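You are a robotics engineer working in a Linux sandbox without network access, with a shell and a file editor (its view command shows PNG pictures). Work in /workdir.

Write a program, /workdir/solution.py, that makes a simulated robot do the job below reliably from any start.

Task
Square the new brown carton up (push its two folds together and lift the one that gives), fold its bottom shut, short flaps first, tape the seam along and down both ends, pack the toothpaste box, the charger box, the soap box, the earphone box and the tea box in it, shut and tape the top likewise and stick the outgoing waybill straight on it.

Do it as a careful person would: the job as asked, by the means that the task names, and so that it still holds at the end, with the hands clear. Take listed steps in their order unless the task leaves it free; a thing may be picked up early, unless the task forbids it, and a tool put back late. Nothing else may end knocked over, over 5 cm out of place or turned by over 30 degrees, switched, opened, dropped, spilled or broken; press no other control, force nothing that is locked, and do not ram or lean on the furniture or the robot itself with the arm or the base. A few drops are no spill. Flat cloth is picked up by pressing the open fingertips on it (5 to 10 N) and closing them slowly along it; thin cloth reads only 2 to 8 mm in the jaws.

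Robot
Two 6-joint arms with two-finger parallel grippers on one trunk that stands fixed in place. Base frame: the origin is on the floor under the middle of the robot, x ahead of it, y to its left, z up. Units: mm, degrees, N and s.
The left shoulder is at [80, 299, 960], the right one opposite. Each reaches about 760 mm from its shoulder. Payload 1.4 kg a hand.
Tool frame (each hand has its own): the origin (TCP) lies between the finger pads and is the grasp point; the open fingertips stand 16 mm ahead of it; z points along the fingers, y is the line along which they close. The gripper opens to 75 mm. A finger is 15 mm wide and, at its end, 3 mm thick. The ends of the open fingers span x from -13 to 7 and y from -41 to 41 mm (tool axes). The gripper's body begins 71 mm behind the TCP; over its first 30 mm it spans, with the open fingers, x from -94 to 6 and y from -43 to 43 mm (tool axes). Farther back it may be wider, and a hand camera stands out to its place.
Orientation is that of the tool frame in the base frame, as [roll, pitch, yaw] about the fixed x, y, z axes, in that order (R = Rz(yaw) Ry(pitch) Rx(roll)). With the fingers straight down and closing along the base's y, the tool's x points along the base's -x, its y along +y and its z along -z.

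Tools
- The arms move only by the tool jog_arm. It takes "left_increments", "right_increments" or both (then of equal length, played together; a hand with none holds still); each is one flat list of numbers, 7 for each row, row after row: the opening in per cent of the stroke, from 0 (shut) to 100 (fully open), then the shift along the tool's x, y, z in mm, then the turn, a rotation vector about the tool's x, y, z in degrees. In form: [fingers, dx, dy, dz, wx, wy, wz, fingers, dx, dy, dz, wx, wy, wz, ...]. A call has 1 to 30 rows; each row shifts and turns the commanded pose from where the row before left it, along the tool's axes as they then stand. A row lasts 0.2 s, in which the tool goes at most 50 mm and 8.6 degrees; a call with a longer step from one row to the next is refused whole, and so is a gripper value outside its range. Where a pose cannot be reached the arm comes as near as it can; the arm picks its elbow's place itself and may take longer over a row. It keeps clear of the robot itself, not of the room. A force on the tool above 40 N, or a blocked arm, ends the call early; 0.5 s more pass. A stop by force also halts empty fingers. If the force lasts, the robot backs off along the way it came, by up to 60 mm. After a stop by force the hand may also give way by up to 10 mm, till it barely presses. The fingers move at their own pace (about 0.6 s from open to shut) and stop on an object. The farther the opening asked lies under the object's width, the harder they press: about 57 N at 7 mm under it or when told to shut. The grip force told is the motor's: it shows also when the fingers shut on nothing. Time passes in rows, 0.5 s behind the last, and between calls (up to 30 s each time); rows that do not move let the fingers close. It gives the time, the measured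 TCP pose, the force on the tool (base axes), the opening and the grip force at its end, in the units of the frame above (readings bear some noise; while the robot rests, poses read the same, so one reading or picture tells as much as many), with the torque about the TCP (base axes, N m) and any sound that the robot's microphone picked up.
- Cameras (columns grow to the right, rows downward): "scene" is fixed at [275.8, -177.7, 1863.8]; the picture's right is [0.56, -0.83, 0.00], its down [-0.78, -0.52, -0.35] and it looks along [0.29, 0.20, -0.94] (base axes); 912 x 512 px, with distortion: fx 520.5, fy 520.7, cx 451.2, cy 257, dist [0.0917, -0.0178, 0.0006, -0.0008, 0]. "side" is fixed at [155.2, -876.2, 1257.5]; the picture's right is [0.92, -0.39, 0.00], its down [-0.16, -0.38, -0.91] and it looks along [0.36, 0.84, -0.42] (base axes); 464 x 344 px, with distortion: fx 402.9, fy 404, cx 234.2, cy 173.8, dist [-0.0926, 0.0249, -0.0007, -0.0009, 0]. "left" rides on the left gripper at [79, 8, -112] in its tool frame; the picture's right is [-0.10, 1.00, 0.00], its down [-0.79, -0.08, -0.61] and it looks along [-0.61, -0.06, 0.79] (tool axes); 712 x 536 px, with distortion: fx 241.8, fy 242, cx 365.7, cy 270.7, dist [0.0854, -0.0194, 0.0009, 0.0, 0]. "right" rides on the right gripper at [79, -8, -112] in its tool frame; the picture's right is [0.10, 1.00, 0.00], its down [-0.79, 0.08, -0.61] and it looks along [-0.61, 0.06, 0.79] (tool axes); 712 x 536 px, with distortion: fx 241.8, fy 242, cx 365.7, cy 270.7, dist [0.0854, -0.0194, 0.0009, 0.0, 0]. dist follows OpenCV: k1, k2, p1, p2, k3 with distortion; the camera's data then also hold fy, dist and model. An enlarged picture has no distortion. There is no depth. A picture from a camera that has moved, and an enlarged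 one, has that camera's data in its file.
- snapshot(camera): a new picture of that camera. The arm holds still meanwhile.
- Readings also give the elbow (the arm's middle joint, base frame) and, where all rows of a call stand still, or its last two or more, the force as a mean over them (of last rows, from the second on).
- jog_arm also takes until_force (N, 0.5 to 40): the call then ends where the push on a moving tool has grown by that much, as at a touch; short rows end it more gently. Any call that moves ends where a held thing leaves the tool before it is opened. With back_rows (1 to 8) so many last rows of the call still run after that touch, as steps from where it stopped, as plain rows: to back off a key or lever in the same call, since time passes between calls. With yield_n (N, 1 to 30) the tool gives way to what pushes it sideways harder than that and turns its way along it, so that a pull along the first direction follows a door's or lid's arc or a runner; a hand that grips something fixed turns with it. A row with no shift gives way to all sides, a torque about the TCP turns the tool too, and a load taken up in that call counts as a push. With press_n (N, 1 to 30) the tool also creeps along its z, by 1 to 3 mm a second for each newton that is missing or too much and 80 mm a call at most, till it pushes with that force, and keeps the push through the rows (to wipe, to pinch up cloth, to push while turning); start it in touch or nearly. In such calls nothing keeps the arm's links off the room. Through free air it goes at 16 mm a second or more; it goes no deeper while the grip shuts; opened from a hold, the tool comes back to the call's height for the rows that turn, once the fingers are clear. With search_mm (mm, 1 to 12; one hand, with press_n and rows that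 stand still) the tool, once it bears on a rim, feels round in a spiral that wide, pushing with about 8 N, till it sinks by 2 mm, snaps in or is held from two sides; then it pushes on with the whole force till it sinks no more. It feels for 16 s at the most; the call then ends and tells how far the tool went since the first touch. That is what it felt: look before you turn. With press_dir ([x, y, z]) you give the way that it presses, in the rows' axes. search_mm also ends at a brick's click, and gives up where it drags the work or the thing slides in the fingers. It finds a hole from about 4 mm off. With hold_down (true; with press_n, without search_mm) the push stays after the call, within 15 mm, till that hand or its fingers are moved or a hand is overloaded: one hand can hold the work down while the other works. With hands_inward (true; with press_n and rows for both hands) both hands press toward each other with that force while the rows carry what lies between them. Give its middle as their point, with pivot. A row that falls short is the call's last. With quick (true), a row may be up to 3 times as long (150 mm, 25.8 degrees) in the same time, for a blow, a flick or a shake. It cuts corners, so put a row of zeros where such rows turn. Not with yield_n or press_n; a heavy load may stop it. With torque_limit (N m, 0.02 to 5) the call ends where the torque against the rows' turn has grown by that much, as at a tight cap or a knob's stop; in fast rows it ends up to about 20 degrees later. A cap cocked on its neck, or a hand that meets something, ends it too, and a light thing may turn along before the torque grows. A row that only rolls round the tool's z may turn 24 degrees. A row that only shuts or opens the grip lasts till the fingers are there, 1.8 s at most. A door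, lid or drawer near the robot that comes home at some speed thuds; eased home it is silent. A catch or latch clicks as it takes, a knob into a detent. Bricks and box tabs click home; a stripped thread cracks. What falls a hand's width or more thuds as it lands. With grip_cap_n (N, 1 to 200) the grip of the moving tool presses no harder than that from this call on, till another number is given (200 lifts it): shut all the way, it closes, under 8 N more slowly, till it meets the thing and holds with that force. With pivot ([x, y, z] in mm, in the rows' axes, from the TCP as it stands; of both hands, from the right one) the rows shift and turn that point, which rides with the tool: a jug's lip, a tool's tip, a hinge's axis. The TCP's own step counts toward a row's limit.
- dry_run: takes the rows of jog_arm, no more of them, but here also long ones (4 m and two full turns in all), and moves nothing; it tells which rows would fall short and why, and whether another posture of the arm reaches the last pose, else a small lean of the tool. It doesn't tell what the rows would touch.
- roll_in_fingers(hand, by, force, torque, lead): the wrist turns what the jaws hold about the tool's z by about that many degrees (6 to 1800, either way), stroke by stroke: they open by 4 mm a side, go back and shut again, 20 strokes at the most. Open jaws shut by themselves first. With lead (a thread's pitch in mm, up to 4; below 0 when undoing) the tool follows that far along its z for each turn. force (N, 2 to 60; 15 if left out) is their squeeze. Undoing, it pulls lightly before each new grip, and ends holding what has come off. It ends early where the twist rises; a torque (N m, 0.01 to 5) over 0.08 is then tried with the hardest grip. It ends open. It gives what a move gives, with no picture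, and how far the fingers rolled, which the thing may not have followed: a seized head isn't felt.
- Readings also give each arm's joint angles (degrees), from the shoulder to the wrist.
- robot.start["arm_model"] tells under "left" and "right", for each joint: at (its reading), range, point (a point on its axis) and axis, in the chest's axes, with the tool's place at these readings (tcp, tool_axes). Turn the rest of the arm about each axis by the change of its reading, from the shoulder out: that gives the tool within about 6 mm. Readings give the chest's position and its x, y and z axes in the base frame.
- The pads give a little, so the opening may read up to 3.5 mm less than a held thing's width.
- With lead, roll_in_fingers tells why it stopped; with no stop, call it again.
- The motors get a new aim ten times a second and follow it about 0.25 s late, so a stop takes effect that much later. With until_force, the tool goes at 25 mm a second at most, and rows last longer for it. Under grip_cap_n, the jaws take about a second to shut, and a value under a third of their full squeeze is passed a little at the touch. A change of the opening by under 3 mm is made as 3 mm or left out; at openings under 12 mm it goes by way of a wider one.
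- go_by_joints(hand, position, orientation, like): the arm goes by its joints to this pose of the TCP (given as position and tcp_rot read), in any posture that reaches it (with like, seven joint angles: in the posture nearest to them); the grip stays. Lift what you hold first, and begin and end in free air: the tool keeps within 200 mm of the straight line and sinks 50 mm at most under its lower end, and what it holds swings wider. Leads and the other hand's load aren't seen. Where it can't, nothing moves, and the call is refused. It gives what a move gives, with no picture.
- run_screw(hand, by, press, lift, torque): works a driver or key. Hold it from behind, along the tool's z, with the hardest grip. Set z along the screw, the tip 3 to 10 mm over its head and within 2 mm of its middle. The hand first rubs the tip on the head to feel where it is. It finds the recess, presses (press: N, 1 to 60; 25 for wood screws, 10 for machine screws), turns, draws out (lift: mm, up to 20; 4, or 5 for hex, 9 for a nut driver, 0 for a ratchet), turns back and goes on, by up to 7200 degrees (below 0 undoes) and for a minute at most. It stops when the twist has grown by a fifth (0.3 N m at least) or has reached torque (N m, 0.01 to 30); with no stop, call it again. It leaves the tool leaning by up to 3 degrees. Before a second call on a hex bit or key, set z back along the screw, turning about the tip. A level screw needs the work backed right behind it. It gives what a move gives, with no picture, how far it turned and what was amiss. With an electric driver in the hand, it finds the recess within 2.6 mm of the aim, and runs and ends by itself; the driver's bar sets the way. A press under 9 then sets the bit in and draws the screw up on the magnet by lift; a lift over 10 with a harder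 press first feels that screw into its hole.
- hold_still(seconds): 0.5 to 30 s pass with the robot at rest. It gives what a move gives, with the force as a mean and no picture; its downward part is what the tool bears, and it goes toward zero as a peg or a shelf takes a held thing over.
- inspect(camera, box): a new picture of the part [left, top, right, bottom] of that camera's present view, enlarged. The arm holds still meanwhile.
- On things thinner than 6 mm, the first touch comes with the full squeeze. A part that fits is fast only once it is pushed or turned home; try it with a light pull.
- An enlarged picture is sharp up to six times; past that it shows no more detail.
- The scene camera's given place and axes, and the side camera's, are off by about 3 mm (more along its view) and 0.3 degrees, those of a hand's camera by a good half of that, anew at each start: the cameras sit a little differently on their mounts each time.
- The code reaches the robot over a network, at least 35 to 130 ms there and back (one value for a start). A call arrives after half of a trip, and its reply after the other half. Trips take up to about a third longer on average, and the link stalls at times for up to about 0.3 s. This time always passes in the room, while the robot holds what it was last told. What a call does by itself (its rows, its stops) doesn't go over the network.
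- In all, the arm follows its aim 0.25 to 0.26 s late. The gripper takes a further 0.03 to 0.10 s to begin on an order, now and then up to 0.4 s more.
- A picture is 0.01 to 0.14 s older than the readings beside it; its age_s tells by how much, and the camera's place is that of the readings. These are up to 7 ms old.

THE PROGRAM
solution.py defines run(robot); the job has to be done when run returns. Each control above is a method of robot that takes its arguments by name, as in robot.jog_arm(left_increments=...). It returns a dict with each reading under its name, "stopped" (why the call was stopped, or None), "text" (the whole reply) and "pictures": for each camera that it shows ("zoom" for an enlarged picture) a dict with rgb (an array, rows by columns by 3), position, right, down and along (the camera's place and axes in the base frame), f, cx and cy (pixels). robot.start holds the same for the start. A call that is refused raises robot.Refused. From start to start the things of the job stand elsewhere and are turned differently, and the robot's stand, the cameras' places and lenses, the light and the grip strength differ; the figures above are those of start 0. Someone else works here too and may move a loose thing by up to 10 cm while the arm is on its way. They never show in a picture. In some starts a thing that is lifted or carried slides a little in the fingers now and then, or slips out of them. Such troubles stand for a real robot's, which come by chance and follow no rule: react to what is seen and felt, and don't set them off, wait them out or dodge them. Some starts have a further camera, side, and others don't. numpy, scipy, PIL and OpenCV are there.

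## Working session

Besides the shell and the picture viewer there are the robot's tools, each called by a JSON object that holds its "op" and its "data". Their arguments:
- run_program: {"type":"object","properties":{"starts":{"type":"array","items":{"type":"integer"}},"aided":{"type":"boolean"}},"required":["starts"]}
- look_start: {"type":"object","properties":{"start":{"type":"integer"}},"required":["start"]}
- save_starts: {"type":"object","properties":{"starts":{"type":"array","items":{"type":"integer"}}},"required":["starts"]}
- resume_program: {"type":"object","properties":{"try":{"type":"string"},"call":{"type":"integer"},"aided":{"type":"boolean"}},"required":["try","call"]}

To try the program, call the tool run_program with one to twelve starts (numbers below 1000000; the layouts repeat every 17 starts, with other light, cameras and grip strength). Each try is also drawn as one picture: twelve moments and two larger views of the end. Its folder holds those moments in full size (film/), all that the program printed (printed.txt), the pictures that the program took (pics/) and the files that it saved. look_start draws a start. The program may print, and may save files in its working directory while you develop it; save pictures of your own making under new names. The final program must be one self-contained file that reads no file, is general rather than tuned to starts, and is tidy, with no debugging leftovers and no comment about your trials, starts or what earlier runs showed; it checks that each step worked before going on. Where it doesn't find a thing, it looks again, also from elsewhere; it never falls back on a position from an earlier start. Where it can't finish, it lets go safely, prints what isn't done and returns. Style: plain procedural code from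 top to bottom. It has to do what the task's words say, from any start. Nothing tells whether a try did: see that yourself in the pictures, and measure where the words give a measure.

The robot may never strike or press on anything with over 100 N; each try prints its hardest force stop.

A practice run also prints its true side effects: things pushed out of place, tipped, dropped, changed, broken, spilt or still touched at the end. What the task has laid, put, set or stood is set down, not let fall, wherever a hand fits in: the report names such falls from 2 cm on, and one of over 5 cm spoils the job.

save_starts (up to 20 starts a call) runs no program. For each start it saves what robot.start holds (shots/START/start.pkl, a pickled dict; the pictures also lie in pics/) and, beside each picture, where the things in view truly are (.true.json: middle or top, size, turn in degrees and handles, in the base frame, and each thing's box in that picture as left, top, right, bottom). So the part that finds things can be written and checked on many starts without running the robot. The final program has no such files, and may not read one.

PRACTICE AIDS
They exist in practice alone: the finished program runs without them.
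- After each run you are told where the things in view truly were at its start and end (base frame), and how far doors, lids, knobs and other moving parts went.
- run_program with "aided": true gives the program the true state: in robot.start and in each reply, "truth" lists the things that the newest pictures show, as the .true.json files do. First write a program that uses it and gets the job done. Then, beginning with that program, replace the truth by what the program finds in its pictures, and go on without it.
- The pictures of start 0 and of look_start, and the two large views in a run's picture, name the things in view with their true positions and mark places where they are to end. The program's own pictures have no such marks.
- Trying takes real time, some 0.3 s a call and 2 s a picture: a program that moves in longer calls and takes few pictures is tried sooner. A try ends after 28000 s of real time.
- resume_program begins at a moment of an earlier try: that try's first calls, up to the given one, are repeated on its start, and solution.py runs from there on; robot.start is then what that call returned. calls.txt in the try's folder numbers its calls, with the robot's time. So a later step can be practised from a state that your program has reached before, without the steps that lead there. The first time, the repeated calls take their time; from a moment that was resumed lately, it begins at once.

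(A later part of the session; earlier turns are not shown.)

```bash
cd /workdir && cat solution.py && ls src dev && wc -l src/*.py && cat src/h_flaps.py
```

```text
import sys; sys.path.insert(0,'/workdir/dev')
from aid import *
def run(robot):
    restore(robot,'070_start0/stood')
    fold_flaps(False); save('folded')
dev:
__pycache__
aid.py
base.py
exp.py
fake.py
layouts.pkl
lib.py
off.py
plan.py
truths.py
vis.py

src:
a_base.py
b_arm.py
c_carton.py
c_room.py
d_see.py
e_find.py
g_open.py
h_flaps.py
i_pick.py
j_tape.py
  106 src/a_base.py
  359 src/b_arm.py
   66 src/c_carton.py
   74 src/c_room.py
  156 src/d_see.py
  278 src/e_find.py
  241 src/g_open.py
  158 src/h_flaps.py
   80 src/i_pick.py
  153 src/j_tape.py
 1671 total


# ---------------------------------------------------------------- folding the flaps

FLEX = 0.7      # mm by which fingers and card give for each N, unseen by the motors
FOLDER = ('left', 'right', 'right', 'left')
PUSH_SPOTS = ((0, 58), (-12, 58), (-20, 58), (-20, 58))


def on_flap(k, turn, fold, force=0):
    """The station at which the shut fingers push on a flap that is folded thus."""
    box = STATE['carton']
    frame = box['pose'] @ flap_frame(k, fold, box['corner'])
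    return eased(FOLDER[k], on_face(frame @ shift(0, -FLEX * force), turn, PUSH_SPOTS[k])), -force * frame[:3, 1]


def folding_ways(k, last):
    """The ways in which a hand can be turned to fold a flap this far, the poses that it passes, and their scores."""
    box, hand = STATE['carton'], FOLDER[k]
    inward = heading(-(box['pose'] @ wall_frame(k))[:3, 1])
    if k < 2:
        turns = [lean(inward, tilt, spin + half) for tilt in range(-20, 41, 10) for spin in range(-30, 31, 10) for half in (0, 180)]
    else:
        turns = [lean(inward + off, tilt, spin) for off in range(-90, 91, 15) for tilt in (30, 40, 50) for spin in range(-60, 61, 30)]
    folds = [-22, 20, *np.arange(last, 45, -20)[::-1]]
    frames = [box['pose'] @ flap_frame(k, fold, box['corner']) for fold in folds]
    ways = eased(hand, [[on_face(frame, turn, PUSH_SPOTS[k]) for frame, fold in zip(frames, folds)] for turn in turns])
    states = [surroundings('carton') + panels(with_folds(box, [k], max(fold, 0))) for fold in folds]
    if k == 1 and last < 120:
        states[-1] += [panels(with_folds(box, [3], fold))[7] for fold in (30, 60)]
    scores = [rate(hand, ways[:, j:j + 1], state, 0) for j, state in enumerate(states)]
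    return turns, ways, np.min(scores + [clearance(hand, posture(hand, ways[:, -1]), panels(box)[k:k + 1], 0) + 12], 0)


def pinching_ways(hand, k, s):
    """The poses in which a hand can pinch a standing flap at s along its crease, and their scores."""
    box = STATE['carton']
    frame = box['pose'] @ flap_frame(k, box['flaps'][k], box['corner'])
    grips = [frame @ pose([s, BOARD / 2, 56], rot(Y, slant) @ axes(-Z, flip * Y)) for slant in range(-45, 46, 5) for flip in (1, -1)]
    return grips, rate(hand, [[lifted(hand, 45, T), T] for T in grips], surroundings('carton') + [panels(box)[4 + j] for j in range(4) if j != k], 45)


def beside(hand, ways, other):
    """A score for how far each way stays from the other arm; a soft arm is told to go well beyond where it stands."""
    gaps = np.min([clearance(hand, q, [], 0, None, other) for q in posture(hand, ways).transpose(1, 0, 2)], 0)
    return np.minimum(gaps, gaps / 3)


def overall(*scores):
    """The least of these scores, with a little regard for the others."""
    scores = np.minimum(25, np.broadcast_arrays(*scores))
    return scores.min(0) + scores.sum(0) / 20


def push_flap(k, turn, last, anchor):
    """Folds a flap step by step, going on only when the fingers have caught up. anchor gives the other hand's station for a push."""
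    hand, fold = FOLDER[k], 6
    for _ in range(24):
        push = on_flap(k, turn, fold, min(2 + fold / 5, 7.5 + 1.5 * (k > 1)))
        if not follow(10, **{hand: push, other_hand(hand): anchor(push[1] * [1, 1, 0])}):
            break
        report('flap %d %d' % (k, fold))
        _, lag, out = (off_aim(hand) - off_aim(other_hand(hand)) * [1, 1, 0]) @ (STATE['carton']['pose'] @ flap_frame(k, fold))[:3, :3]
        caught_up = lag < 6 + 3 * (fold == 88) and out > -10
        if caught_up and fold == last:
            return
        trim(hand, gain=0.8)
        trim(other_hand(hand), Z, 0.7)
        fold = min(last, fold + 13 * caught_up)
    fail('a flap does not fold')


def fold_pinching(k, last, held, s):
    """Folds a flap and stays on it, while the other hand holds the light carton by a standing flap."""
    hand = FOLDER[k]
    holder = other_hand(hand)
    turns, ways, scores = folding_ways(k, last)
    grips, grip_scores = pinching_ways(holder, held, s)
    pairs = [(i, j) for j in np.flatnonzero(grip_scores > -2) for i in np.argsort(-scores)[:25]]
    gaps = {j: beside(hand, ways, as_obstacle(holder, posture(holder, grips[j]), 20)) for j in {j for _, j in pairs}}
    i, j = choose('fold a flap', pairs, [overall(scores[i], grip_scores[j], gaps[j][i]) for i, j in pairs])
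    print('   apart', [round(scores[i]), round(grip_scores[j]), round(gaps[j][i])])
    pinch, above = grips[j], lifted(holder, 45, grips[j])
    bring({hand: ways[i][0], holder: above}, {hand: 0, holder: 60})
    if carton_moved():
        return fold_pinching(k, last, held, s)
    follow(12, **{holder: pinch})
    settle(holder)
    fingers(5, **{holder: 0})
    report('pinched %.1f' % finger_gap(holder))
    if not 1 < finger_gap(holder) < 7:
        fail('the flap is not between the fingers')
    box, (touch, force) = STATE['carton'], on_flap(k, turns[i], 2, 3)
    follow(10, **{hand: (touch, force), holder: (pinch, -force - 3 * Z)})
    squaring = box['pose'] @ wall_frame(held) @ inv(box['pose'] @ wall_frame(held, box['corner']))
    STATE['carton'], pinch, above = {**box, 'corner': 90}, squaring @ pinch, squaring @ above
    push_flap(k, turns[i], last, lambda push: (pinch, -push - 3 * Z))
    STATE['carton'] = with_folds(STATE['carton'], [k], 90)
    if last > 120:
        wait(12)
        relax(hand)
        follow(12, **{hand: off_flap(k, turns[i], last), holder: pinch})
    relax(holder)
    follow(**{holder: pinch})
    fingers(4, **{holder: 60})
    follow(15, **{holder: above})
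    return turns[i]


def fold_pressing(k):
    """Folds a long flap and stays on it, while the other hand holds the carton by the flap that it presses."""
    hand = FOLDER[k]
    turns, ways, scores = folding_ways(k, 88)
    gaps = beside(hand, ways, other_arm(hand))
    i = choose('fold a flap', range(len(turns)), overall(scores, gaps))
    print('   apart', [round(scores[i]), round(gaps[i])])
    travel(hand, ways[i][0], surroundings(), 0)
    settle(hand)
    pressing = ARM[other_hand(hand)]['aim']
    push_flap(k, turns[i], 88, lambda push: (pressing, -0.6 * push - 14 * Z))
    STATE['carton'] = with_folds(STATE['carton'], [k], 90)
    return turns[i]


def off_flap(k, turn, last):
    """The stations by which the fingers let a flap spring back and leave it."""
    return [on_flap(k, turn, last - 25, 4), on_flap(k, turn, 0.55 * last), lifted(FOLDER[k], 35, on_flap(k, turn, 0.3 * last)[0])]


def withdraw(flaps=()):
    for hand in HANDS:
        park(hand)
    find_carton(flaps)
    report('rest')


def fold_flaps(packed):
    """Short flaps are bent far in, so that they stay down; over the boxes there is room for that at one end only."""
    fold_pinching(0, 144, 1, 0)
    withdraw()
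    save('short0')
    fold_pinching(1, 96 if packed else 144, 3, -85)
    if packed:
        far = fold_pressing(3)
        relax('right')
        follow(15, right=[ARM['right']['aim'], lifted('right', 60)])
    else:
        withdraw()
        save('shorts')
        far = fold_pinching(3, 88, 2, -70)
    near = fold_pressing(2)
    follow(left=on_flap(3, far, 88, 14), right=on_flap(2, near, 88, 14))
    wait(10)
    for hand in HANDS:
        relax(hand)
    follow(12, left=off_flap(3, far, 90), right=off_flap(2, near, 90))
    STATE['carton'] = with_folds(STATE['carton'], (2, 3), 53)
    withdraw((2, 3))
```

```bash
cd /workdir && cat src/a_base.py src/b_arm.py
```

```text
"""Squares up a carton, tapes its bottom, packs five boxes, tapes its top and labels it.

Units are mm, degrees and N. A pose is a 4 x 4 matrix in the base frame.
"""
import cv2
import numpy as np
from scipy.optimize import least_squares
from scipy.spatial.transform import Rotation

HANDS = ('left', 'right')
SIDE = {'left': 1.0, 'right': -1.0}
X, Y, Z = np.eye(3)
STATE = {}
ARM = {}


# ---------------------------------------------------------------- geometry

def rot(axis, degrees):
    a = np.asarray(axis, float) / np.linalg.norm(axis)
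    k = np.array([[0, -a[2], a[1]], [a[2], 0, -a[0]], [-a[1], a[0], 0]])
    return np.eye(3) + sin(degrees) * k + (1 - cos(degrees)) * k @ k


def sin(degrees):
    return np.sin(np.radians(degrees))


def cos(degrees):
    return np.cos(np.radians(degrees))


def wrap(degrees, period=360):
    return (degrees + period / 2) % period - period / 2


def heading(vector):
    return np.degrees(np.arctan2(vector[1], vector[0]))


def unit(vector):
    return vector / (np.linalg.norm(vector, axis=-1, keepdims=True) + 1e-12)


def pose(position, turn=np.eye(3)):
    T = np.eye(4)
    T[:3, :3], T[:3, 3] = turn, position
    return T


def shift(x=0.0, y=0.0, z=0.0):
    return pose([x, y, z])


def inv(T):
    return pose(-T[:3, :3].T @ T[:3, 3], T[:3, :3].T)


def xf(T, points):
    return np.asarray(points) @ T[:3, :3].T + T[:3, 3]


def to_vector(R):
    return np.degrees(Rotation.from_matrix(R).as_rotvec())


def from_vector(w):
    return Rotation.from_rotvec(np.radians(w)).as_matrix()


def axes(z, y):
    """The rotation with this z axis whose y axis lies as near to y as it can."""
    z = unit(np.asarray(z, float))
    y = unit(y - z * (y @ z))
    return np.array([np.cross(y, z), y, z]).T


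def lean(towards=0.0, tilt=0.0, spin=0.0):
    """Fingers tilted from straight down towards a heading, then spun about their own axis."""
    return rot(Z, towards) @ rot(Y, -tilt) @ np.diag([-1.0, 1, -1]) @ rot(Z, spin)


def placed(point, turn, at):
    """The pose with this rotation that brings its own point `at` to `point`."""
    return pose(np.asarray(point, float) - turn @ at, turn)


def blend(A, B, t, at=np.zeros(3)):
    turn = A[:3, :3] @ from_vector(to_vector(A[:3, :3].T @ B[:3, :3]) * t)
    return placed(xf(A, at) * (1 - t) + xf(B, at) * t, turn, at)


def rows_between(A, B, step, turn):
    angle = np.degrees(np.arccos(np.clip((np.sum(A[:3, :3] * B[:3, :3]) - 1) / 2, -1, 1)))
    return max(np.linalg.norm(B[:3, 3] - A[:3, 3]) / step, angle / turn)


def block(middle, yaw, size):
    """An obstacle: its middle, its axes and its half sizes."""
    return np.array(middle, float), rot(Z, yaw), np.array(size) / 2


def fail(why):
    raise RuntimeError(why)


# ---------------------------------------------------------------- the arms' model

LOW = np.array([-148.0, -88, 28, -88, 2, -118])
HIGH = np.array([173.0, 118, 170, 88, 178, 118])
UPRIGHT = np.array([0.0, 0, 90, 0, 90, 0])
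STIFFNESS = np.radians([80.0, 80, 80, 10, 10, 10])      # N m per degree
FRICTION = np.array([0.22, 0.78, 0.62, 0.72, 0.5, 0.4])  # degrees by which a joint trails
TIP = np.array([-3.0, 0, 16])


def joint_lines(hand):
    s, y = SIDE[hand], 300 * SIDE[hand]
    points = np.array([[60, y, 960], [80, y, 960], [80, y, 1224], [325, y, 1284], [399, y, 1284], [434.3, y, 1284]])
    lines = np.array([[0, 0, -s], [0, 1, 0], [0, 1, 0], [0, 1, 0], [0, 0, s], [-s, 0, 0]])
    cross = np.array([np.cross(a, np.eye(3)).T for a in lines])
    return points, lines, cross, pose([565.3, y, 1240], rot(Y, 90))


JOINTS = {hand: joint_lines(hand) for hand in HANDS}


def links(hand, q):
    """How each link has moved from the upright posture, and the tool's pose; q may be many."""
    points, _, cross, tool = JOINTS[hand]
    t = np.radians(np.asarray(q) - UPRIGHT)[..., None, None]
    M = np.zeros(t.shape[:-2] + (4, 4))
    M[..., :3, :3] = np.eye(3) + np.sin(t) * cross + (1 - np.cos(t)) * (cross @ cross)
    M[..., :3, 3] = points - (M[..., :3, :3] @ points[:, :, None])[..., 0]
    M[..., 3, 3] = 1
    for j in range(1, 6):
        M[..., j, :, :] = M[..., j - 1, :, :] @ M[..., j, :, :]
    return M, M[..., 5, :, :] @ tool


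def levers(hand, q):
    """The tool's pose, and a point on each joint's axis and its direction."""
    points, lines = JOINTS[hand][:2]
    M, T = links(hand, q)
    return T, (M[:, :3, :3] @ points[:, :, None])[..., 0] + M[:, :3, 3], (M[:, :3, :3] @ lines[:, :, None])[..., 0]


def torques(hand, q, loads):
    """Joint torques with which points of the tool exert these forces."""
    T, points, lines = levers(hand, q)
    return sum((np.sum(lines * np.cross(xf(T, at) - points, force), 1) / 1000 for force, at in loads), np.zeros(6))


def tool_pose(hand, q, errors=None):
    """Where the tool truly is at these joint readings, given the arm's calibrated errors."""
    errors = ARM[hand]['errors'] if errors is None else errors
    T, _, lines = levers(hand, q + errors[:6])
    return pose(T[:3, 3], from_vector(errors[6:9] @ lines[3:]) @ T[:3, :3])


def posture(hand, T):
    """The joint angles at which an ideal arm has its tool at T; T may be many. Out of reach, the elbow is straight."""
    side, R = SIDE[hand], T[..., :3, :3]
    x, y, z = np.moveaxis(T[..., :3, 3] + R @ [-44, 0, -166.3] - [60, 300 * side, 960], -1, 0)
    swing = np.arctan2(y, x)[..., None]
    ahead = np.cos(swing) * R[..., 0, :] + np.sin(swing) * R[..., 1, :]
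    across = np.cos(swing) * R[..., 1, :] - np.sin(swing) * R[..., 0, :]
    pitch = wrap(np.degrees(np.arctan2(-R[..., 2, 2], ahead[..., 2])) - 45) + 45
    out, up = np.hypot(x, y) - 20 - 74 * cos(pitch), z + 74 * sin(pitch)
    bend = np.degrees(np.arccos(np.clip((out ** 2 + up ** 2 - 264 ** 2 - 252.24 ** 2) / (2 * 264 * 252.24), -1, 1)))
    shoulder = np.degrees(np.arctan2(out, up) - np.arctan2(252.24 * sin(bend), 264 + 252.24 * cos(bend)))
    return np.stack([-side * np.degrees(swing[..., 0]), shoulder, bend + 13.76, pitch - shoulder - bend + 76.24,
                     90 + side * np.degrees(np.arcsin(np.clip(across[..., 2], -1, 1))),
                     -side * np.degrees(np.arctan2(across[..., 0], across[..., 1]))], -1)


def solve(hand, T):
    """The joint readings that truly bring the tool to T."""
    ideal = T
    for _ in range(3):
        q = posture(hand, ideal) - ARM[hand]['errors'][:6]
        ideal = pose(T[:3, 3], links(hand, q + ARM[hand]['errors'][:6])[1][:3, :3] @ tool_pose(hand, q)[:3, :3].T @ T[:3, :3])
    return q


def margin(q):
    """How far the joints stay from their limits; q may be many."""
    return np.minimum(q - LOW, HIGH - q).min(-1)


def eased(hand, T):
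    """The pose T, with the fingers leaned away from the shoulder about their tips as far as the wrist needs; T may be many."""
    poses, angles = np.reshape(T, (-1, 4, 4)), np.arange(0, 25, 3)
    tips = poses[:, :3] @ np.r_[TIP, 1]
    pivots = unit(np.cross(tips - JOINTS[hand][0][0], Z))
    tries = np.array([poses] * len(angles))
    tries[..., :3, :3] = [from_vector(pivots * angle) @ poses[:, :3, :3] for angle in angles]
    tries[..., :3, 3] = tips - tries[..., :3, :3] @ TIP
    best = np.argmax(np.minimum(margin(posture(hand, tries)), 14) - angles[:, None] / 20, 0)
    return tries[best, np.arange(len(poses))].reshape(np.shape(T))


def lifted(hand, by, T=None):
    """The pose so far above T, or else above the hand's present aim."""
    return eased(hand, shift(z=by) @ (ARM[hand]['aim'] if T is None else T))


# ---------------------------------------------------------------- keeping clear

def hand_balls(gap):
    """Balls (x, y, z, radius in the tool frame) that fill the fingers, the gripper, its camera and the wrist."""
    balls = [(x, y, z, 22) for x in (-74, -44, -14) for y in (-24, 24) for z in (-92, -116)]
    balls += [(x, y, z, 9) for x in (-87, -1) for y in (-36, 36) for z in (-78, -96)]
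    balls += [(79, 0, -118, 22), (50, 0, -122, 12), (20, 0, -126, 12), (-44, 0, -140, 38), (-44, 0, -170, 42)]
    for z in (12, 0, -14, -28, -44, -60):
        r = max(4, 1.5 + 0.13 * (16 - z))
        for x in np.arange(7 - r, r - 13 - 0.9 * (12 - z), -1.7 * r):
            balls += [(x, side * (gap / 2 + r - 2), z, r) for side in (-1, 1)]
    return np.array(balls, float)


def arm_balls(hand, q, gap, held=None):
    """For each posture the balls' middles, then their radii, and the leeway that the fingertips get."""
    M, T = links(hand, np.atleast_2d(q))
    tool = hand_balls(gap) if held is None else np.r_[hand_balls(gap), held]
    points = JOINTS[hand][0]
    parts = [(T, tool[:, :3]), (M[:, 2], np.linspace(points[2], points[3], 6)), (M[:, 1], np.linspace(points[1], points[2], 5)[2:4])]
    middles = np.concatenate([p @ F[:, :3, :3].transpose(0, 2, 1) + F[:, None, :3, 3] for F, p in parts], 1)
    leeway = np.zeros(middles.shape[1])
    leeway[:len(hand_balls(gap))] = np.clip(34 - 0.45 * (16 - hand_balls(gap)[:, 2]), 0, None)
    return middles.astype('f4'), np.r_[tool[:, 3], np.full(8, 42.0)], leeway


def as_obstacle(hand, q, gap, held=None):
    middles, radii, _ = arm_balls(hand, q, gap, held)
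    keep = (radii > 11) | (np.arange(len(radii)) % 5 == 0)
    return middles[:, keep].reshape(-1, 3), np.tile(np.maximum(radii[keep], 10), len(middles))


def clearance(hand, q, blocks, gap, held=None, other=None, working=False):
    """For each posture, how far the arm and what it holds stay from the blocks and the other arm."""
    middles, radii, leeway = arm_balls(hand, q, gap, held)
    far = np.full(middles.shape[:2], 1e3, 'f4')
    for middle, turn, half in blocks:
        x, y, z = np.abs((middles - np.float32(middle)) @ np.float32(turn)).transpose(2, 0, 1) - np.float32(half)[:, None, None]
        outside = np.sqrt(np.maximum(x, 0) ** 2 + np.maximum(y, 0) ** 2 + np.maximum(z, 0) ** 2)
        far = np.minimum(far, outside + np.minimum(np.maximum(np.maximum(x, y), z), 0))
    if other is not None:
        squares = (middles ** 2).sum(2)[..., None] - 2 * middles @ other[0].T + (other[0] ** 2).sum(1)
        far = np.minimum(far, (np.sqrt(np.maximum(squares, 0)) - other[1]).min(2) - 15)
    return (far - radii + leeway * working).min(1)


def rate(hand, ways, blocks, gap, held=None, other=None):
    """For each way, a row of tool poses, the least of its joints' margin and its clearance."""
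    q = posture(hand, np.array(ways))
    score = 1.5 * margin(q).min(1)
    for k in range(q.shape[1]):
        good = score > 0
        if good.any():
            score[good] = np.minimum(score[good], clearance(hand, q[good, k], blocks, gap, held, other, True))
    return score


def other_hand(hand):
    return HANDS[hand == 'left']


def other_arm(hand):
    other = other_hand(hand)
    return as_obstacle(other, joints(other), finger_gap(other), ARM[other]['held'])


def route(hand, start, end, blocks, gap, room=28):
    """Postures from start to end between which the joints can move evenly without touching anything."""
    other, held = other_arm(hand), ARM[hand]['held']
    weights = np.array([7, 7, 6, 4, 3, 1.5])

    def far(q):
        return clearance(hand, q, blocks, gap, held, other)

    def length(step):
        return np.linalg.norm(step * weights, axis=-1)

    def free(a, b):
        q = np.linspace(a, b, int(length(b - a) / 15) + 2)
        need = np.minimum(ends[0] + 0.08 * length(q - start), ends[1] + 0.08 * length(q - end)) - 3
        return (far(q) >= np.minimum(room, need)).all()

    ends = far(np.array([start, end]))
    if free(start, end):
        return [start, end]
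    chance = np.random.default_rng(1)
    t = chance.random((600, 1))
    vias = start * (1 - t) + end * t + chance.normal(size=(600, 6)) * chance.uniform(4, 35, (600, 1))
    vias = np.clip(vias, LOW + 5, HIGH - 5)
    vias = vias[far(vias) > room]
    outward, inward = [], []
    for via in vias[np.argsort(length(vias - start) + length(vias - end))][:200]:
        out, home = free(start, via), free(via, end)
        if out and home:
            return [start, via, end]
        outward += [via] * bool(out)
        inward += [via] * bool(home)
    for a in outward[:14]:
        for b in inward[:14]:
            if free(a, b):
                return [start, a, b, end]
    return route(hand, start, end, blocks, gap, room / 2) if room > 10 else fail(f'no clear way for the {hand} arm')


# ---------------------------------------------------------------- moving

def note(reply):
    if 'left_position' in reply:
        STATE['reply'] = reply
    STATE['heard'] += [line for line in reply.get('text', '').split('\n') if line.startswith('heard')]
    return reply


def reading(hand):
    reply = STATE['reply']
    return pose(reply[hand + '_position'], Rotation.from_euler('xyz', reply[hand + '_tcp_rot'], degrees=True).as_matrix())


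def joints(hand):
    return posture(hand, reading(hand))


def where(hand):
    return tool_pose(hand, joints(hand))


def finger_gap(hand):
    return STATE['reply'][hand + '_finger_gap']


def take_stock(hand):
    """Makes the place where the arm stands its aim, as the robot does after a stop."""
    ARM[hand].update(sent=reading(hand), q=joints(hand), aim=where(hand), force=np.zeros(3), way=np.zeros(6), trim=np.zeros(6))


def begin(robot):
    STATE.update({'robot': robot, 'heard': [], 'whole': {}, 'table colour': {}, 'scene error': np.zeros(6)})
    note(robot.start if 'left_position' in robot.start else robot.hold_still(seconds=0.5))
    for hand in HANDS:
        ARM[hand] = dict(errors=np.zeros(12), opening=100.0, point=TIP, weight=[], held=None)
        take_stock(hand)


def command(hand, q, force=np.zeros(3)):
    """The pose to ask of the soft arm so that it reaches q and exerts this force there."""
    arm = ARM[hand]
    arm['way'] = np.clip(arm['way'] + (q - arm['q']) / 0.15, -1, 1)
    arm['q'], arm['force'] = q, force
    give = torques(hand, q, arm['weight'] + [(force, arm['point'])]) / STIFFNESS
    return links(hand, np.clip(q + give + FRICTION * arm['way'] + arm['trim'], LOW + 0.5, HIGH - 0.5))[1]


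def send(tracks, openings=None, **options):
    """Plays rows of commanded poses, for one hand or both. Tells whether they all ran."""
    last = {hand: ARM[hand]['sent'] for hand in tracks}
    rows = []
    for k in range(len(next(iter(tracks.values())))):
        parts = int(max(rows_between(last[hand], tracks[hand][k], 49, 8.4) for hand in tracks)) + 1
        rows += [{hand: blend(last[hand], tracks[hand][k], (i + 1) / parts) for hand in tracks} for i in range(parts)]
        last = rows[-1]
    for hand, opening in (openings or {}).items():
        ARM[hand]['opening'] = float(opening)
    for first in range(0, len(rows), 30):
        increments = {hand + '_increments': [] for hand in tracks}
        for row in rows[first:first + 30]:
            for hand, T in row.items():
                step = inv(ARM[hand]['sent']) @ T
                increments[hand + '_increments'] += [ARM[hand]['opening'], *step[:3, 3].tolist(), *to_vector(step[:3, :3]).tolist()]
                ARM[hand]['sent'] = T
        reply = note(STATE['robot'].jog_arm(**increments, **options))
        if reply['stopped'] or 'out of reach' in reply['text']:
            print('cut short:', reply['stopped'] or [line for line in reply['text'].split('\n') if 'out of reach' in line])
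            for hand in tracks:
                take_stock(hand)
            return False
    return True


def follow(step=25, turn=6, openings=None, **ways):
    """Moves the hands together in straight lines through their stations: poses, or (pose, force to exert)."""
    ways = {hand: way if isinstance(way, list) else [way] for hand, way in ways.items()}
    tracks = {hand: [] for hand in ways}
    for k in range(max(map(len, ways.values()))):
        goals = {hand: way[min(k, len(way) - 1)] for hand, way in ways.items()}
        goals = {hand: goal if isinstance(goal, tuple) else (goal, np.zeros(3)) for hand, goal in goals.items()}
        rows = int(max(max(rows_between(ARM[hand]['aim'], T, step, turn), np.linalg.norm(force - ARM[hand]['force']) * 4 / step)
                       for hand, (T, force) in goals.items())) + 1
        for hand, (T, force) in goals.items():
            arm = ARM[hand]
            before = arm['force']
            for t in np.arange(1, rows + 1) / rows:
                q = solve(hand, blend(arm['aim'], T, t, arm['point']))
                if margin(q) < -4:
                    for moved in ways:
                        take_stock(moved)
                    fail(f'the {hand} arm cannot reach {T[:3, 3].round()}')
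                tracks[hand].append(command(hand, q, before * (1 - t) + np.asarray(force) * t))
            arm['aim'] = T
    return send(tracks, openings)


def travel(hand, T, blocks, opening=None):
    """Takes the hand to T through free air, by a way that keeps clear of the blocks and the other arm."""
    arm = ARM[hand]
    end = solve(hand, T)
    if margin(end) < -1:
        fail(f'the {hand} arm cannot reach {T[:3, 3].round()}')
    way = route(hand, arm['q'], end, blocks, max(finger_gap(hand), 0.75 * (opening or 0)))
    pace = (38, 6.5) if arm['held'] is None else (28, 5)
    track = []
    arm['trim'] = arm['trim'] * bool(arm['weight'])
    for a, b in zip(way, way[1:]):
        poses = links(hand, np.linspace(a, b, 21))[1]
        rows = int(20 * max(rows_between(A, B, *pace) for A, B in zip(poses, poses[1:]))) + 1
        track += [command(hand, q) for q in np.linspace(a, b, rows + 1)[1:]]
    arm['aim'] = T
    return send({hand: track}, None if opening is None else {hand: opening})


def fingers(rows=3, **openings):
    return send({hand: [ARM[hand]['sent']] * rows for hand in openings}, openings)


def off_aim(hand):
    """How far the hand's working point stands from where it should."""
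    arm = ARM[hand]
    return xf(where(hand), arm['point']) - xf(arm['aim'], arm['point'])


def trim(hand, against=None, gain=1.0):
    """Learns from the readings how far the arm stays off its aim, except along what it presses against."""
    arm = ARM[hand]
    free = arm['aim'] if against is None else pose(against * (off_aim(hand) @ against)) @ arm['aim']
    error = solve(hand, free) - joints(hand)
    arm['trim'] = np.clip(arm['trim'] + gain * error, -7, 7)
    return error


def relax(hand):
    ARM[hand]['trim'] = np.zeros(6)


def settle(*hands, within=1.5):
    """Corrects the hands, in free air, until they stand where they should."""
    for _ in range(3):
        off = [hand for hand in hands if np.linalg.norm(off_aim(hand)) > within]
        if not off:
            return
        for hand in off:
            error = trim(hand)
            ARM[hand]['way'] = np.where(np.abs(error) > 0.12, np.sign(error), ARM[hand]['way'])
        send({hand: [command(hand, ARM[hand]['q'], ARM[hand]['force'])] for hand in off})


def wait(seconds):
    note(STATE['robot'].hold_still(seconds=seconds))
```

{"op": "resume_program", "data": {"try": "070_start0", "call": 212, "aided": true}}

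```text
start 0: the program crashed; ended at 363 s after 57 calls; force stops 0; side effects: send carton right bottom is still touched; send carton left bottom is still touched; picture: runs/080_start0/film.png
truly, at the start (base frame, mm): new brown carton middle [505.0, 99.0, 752.0], turned -68.0 degrees; toothpaste box middle [484.0, 305.0, 767.0], turned -7.0 degrees; new brown carton inside top [463.0, 82.0, 828.0], turned -68.0 degrees; charger box middle [617.0, 342.0, 767.0], turned -9.0 degrees; soap box middle [493.0, 398.0, 765.0], turned 154.0 degrees; earphone box middle [725.0, 379.0, 764.0], turned 6.0 degrees; tea box middle [676.0, 196.0, 770.0], turned 105.0 degrees; outgoing waybill middle [545.0, -448.0, 825.0], turned -69.0 degrees; new brown carton front bottom flap middle [422.0, 66.0, 752.0], turned to 0.0 degrees (shut 90.0, open 0.0); new brown carton left bottom flap middle [413.0, 100.0, 758.0], turned to 0.0 degrees (shut 90.0, open 0.0); new brown carton back bottom flap middle [478.0, -74.0, 761.0], turned to 0.0 degrees (shut 90.0, open 0.0); new brown carton left wall middle [492.0, 131.0, 758.0], turned to 2.0 degrees (shut 90.0, open 0.0); new brown carton right bottom flap middle [495.0, -105.0, 754.0], turned to -0.0 degrees (shut 90.0, open 0.0); door lever middle [189.0, 572.0, 1021.0], turned to -0.0 degrees (shut 0.0, open 40.0); new brown carton left top flap middle [571.0, 163.0, 758.0], turned to 0.0 degrees (shut 90.0, open 0.0); new brown carton back wall middle [560.0, -41.0, 761.0], turned to 178.0 degrees (shut 90.0, open 0.0)
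truly, at the end (base frame, mm): new brown carton middle [379.0, -139.0, 877.0], turned -21.0 degrees; toothpaste box middle [484.0, 305.0, 767.0], turned -7.0 degrees; new brown carton inside top [407.0, -67.0, 922.0], turned -21.0 degrees; charger box middle [617.0, 342.0, 767.0], turned -9.0 degrees; soap box middle [493.0, 398.0, 765.0], turned 154.0 degrees; earphone box middle [725.0, 379.0, 764.0], turned 6.0 degrees; tea box middle [676.0, 196.0, 770.0], turned 105.0 degrees; outgoing waybill middle [545.0, -448.0, 825.0], turned -69.0 degrees; new brown carton right bottom flap middle [527.0, -119.0, 963.0], turned to 5.0 degrees (shut 90.0, open 0.0); new brown carton left bottom flap middle [330.0, -44.0, 961.0], turned to 14.0 degrees (shut 90.0, open 0.0); new brown carton right wall middle [531.0, -120.0, 878.0], turned to 72.0 degrees (shut 90.0, open 0.0); new brown carton left wall middle [323.0, -38.0, 877.0], turned to 72.0 degrees (shut 90.0, open 0.0); new brown carton back bottom flap middle [475.0, -19.0, 967.0], turned to -0.9 degrees (shut 90.0, open 0.0); new brown carton back wall middle [475.0, -19.0, 878.0], turned to 108.0 degrees (shut 90.0, open 0.0); new brown carton front bottom flap middle [378.0, -140.0, 966.0], turned to -2.0 degrees (shut 90.0, open 0.0); new brown carton left top flap middle [325.0, -38.0, 792.0], turned to 1.2 degrees (shut 90.0, open 0.0)
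truly, parts that move: new brown carton front bottom flap turns from 90 (shut) to 0 (open) degrees: 0 at the start, -6.8 to 0.3 on the way, -2 at the end; new brown carton left bottom flap turns from 90 (shut) to 0 (open) degrees: 0 at the start, 0 to 24.9 on the way, 14 at the end; new brown carton back bottom flap turns from 90 (shut) to 0 (open) degrees: 0 at the start, -6 to 1.4 on the way, -0.9 at the end; new brown carton left wall turns from 90 (shut) to 0 (open) degrees: 2 at the start, 2 to 89.3 on the way, 72 at the end; new brown carton right bottom flap turns from 90 (shut) to 0 (open) degrees: -0 at the start, -0.3 to 5 on the way, 5 at the end; door lever turns from 0 (shut) to 40 (open) degrees: -0 at the start, -0 to -0 on the way, -0 at the end; new brown carton left top flap turns from 90 (shut) to 0 (open) degrees: 0 at the start, 0 to 1.2 on the way, 1.2 at the end; new brown carton back wall turns from 90 (shut) to 0 (open) degrees: 178 at the start, 90.7 to 178 on the way, 108 at the end
0] give 20 36
flap 0 32 th 70.9 [403 -71 877] az 161 xz -0 Z [  0   0 100] fl [24  0 -6 -2  1  0  1  0] [ 1 -3 -1] [0 5 0] give 28 40
flap 0 45 th 70.4 [404 -72 876] az 162 xz -0 Z [  0   0 100] fl [24  1 -6 -4  1  0  1  0] [-13   4  -4] [ 0  4 -1] give 31 35
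flap 0 58 th 70.7 [411 -77 877] az 160 xz -0 Z [  0   0 100] fl [25  2 -6 -4  1  0  1  0] [-15   9  -4] [ 7 -3  0] give 35 34
flap 0 58 th 70.8 [411 -77 877] az 160 xz 0 Z [  0   0 100] fl [25  2 -6 -4  1  0  1  0] [-14   8  -4] [ 7 -2  0] give 46 38
flap 0 58 th 70.6 [415 -80 877] az 160 xz -0 Z [  0   0 100] fl [25  3 -6 -5  1  0  1  0] [-10   5  -4] [ 9 -6  0] give 52 45
flap 0 58 th 70.5 [416 -81 877] az 160 xz -0 Z [  0   0 100] fl [25  3 -6 -5  1  0  1  0] [-7  5 -4] [ 9 -7  0] give 58 51
flap 0 58 th 70.4 [416 -81 877] az 160 xz -0 Z [  0   0 100] fl [25  3 -7 -6  1  0  1  0] [-7  5 -4] [10 -6  0] give 63 58
flap 0 58 th 70.4 [416 -81 877] az 160 xz -0 Z [  0   0 100] fl [25  4 -7 -6  1  0  1  0] [-6  6 -3] [10 -5  0] give 64 65
flap 0 58 th 70.3 [416 -81 877] az 160 xz -0 Z [  0   0 100] fl [25  4 -7 -6  1  0  1  0] [-6  6 -3] [ 9 -5  0] give 65 71
flap 0 58 th 70.2 [416 -81 877] az 160 xz -0 Z [  0   0 100] fl [25  4 -7 -6  1  0  1  0] [-6  6 -3] [ 9 -4  1] give 65 77
flap 0 58 th 70.1 [416 -81 877] az 160 xz 0 Z [  0   0 100] fl [25  4 -7 -6  1  0  1  0] [-6  6 -3] [ 8 -4  0] give 66 83
flap 0 58 th 70.1 [416 -81 877] az 160 xz -0 Z [  0   0 100] fl [25  4 -7 -6  1  0  1  0] [-6  6 -3] [ 8 -3  0] give 67 85
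cut short: stopped in row 1 (right hand): the arm was blocked; the commanded pose is now the measured one
Traceback (most recent call last):
  File "solution.py", line 5, in run
    fold_flaps(False); save('folded')
    ~~~~~~~~~~^^^^^^^
  File "/workdir/dev/lib.py", line 1419, in fold_flaps
    fold_pinching(0, 144, 1, 0)
    ~~~~~~~~~~~~~^^^^^^^^^^^^^^
  File "/workdir/dev/lib.py", line 1377, in fold_pinching
    push_flap(k, turns[i], last, lambda push: (pinch, -push - 3 * Z))
    ~~~~~~~~~^^^^^^^^^^^^^^^^^^^^^^^^^^^^^^^^^^^^^^^^^^^^^^^^^^^^^^^^
  File "/workdir/dev/lib.py", line 1350, in push_flap
    fail('a flap does not fold')
    ~~~~^^^^^^^^^^^^^^^^^^^^^^^^
  File "/workdir/dev/lib.py", line 104, in fail
    raise RuntimeError(why)
RuntimeError: a flap does not fold
```

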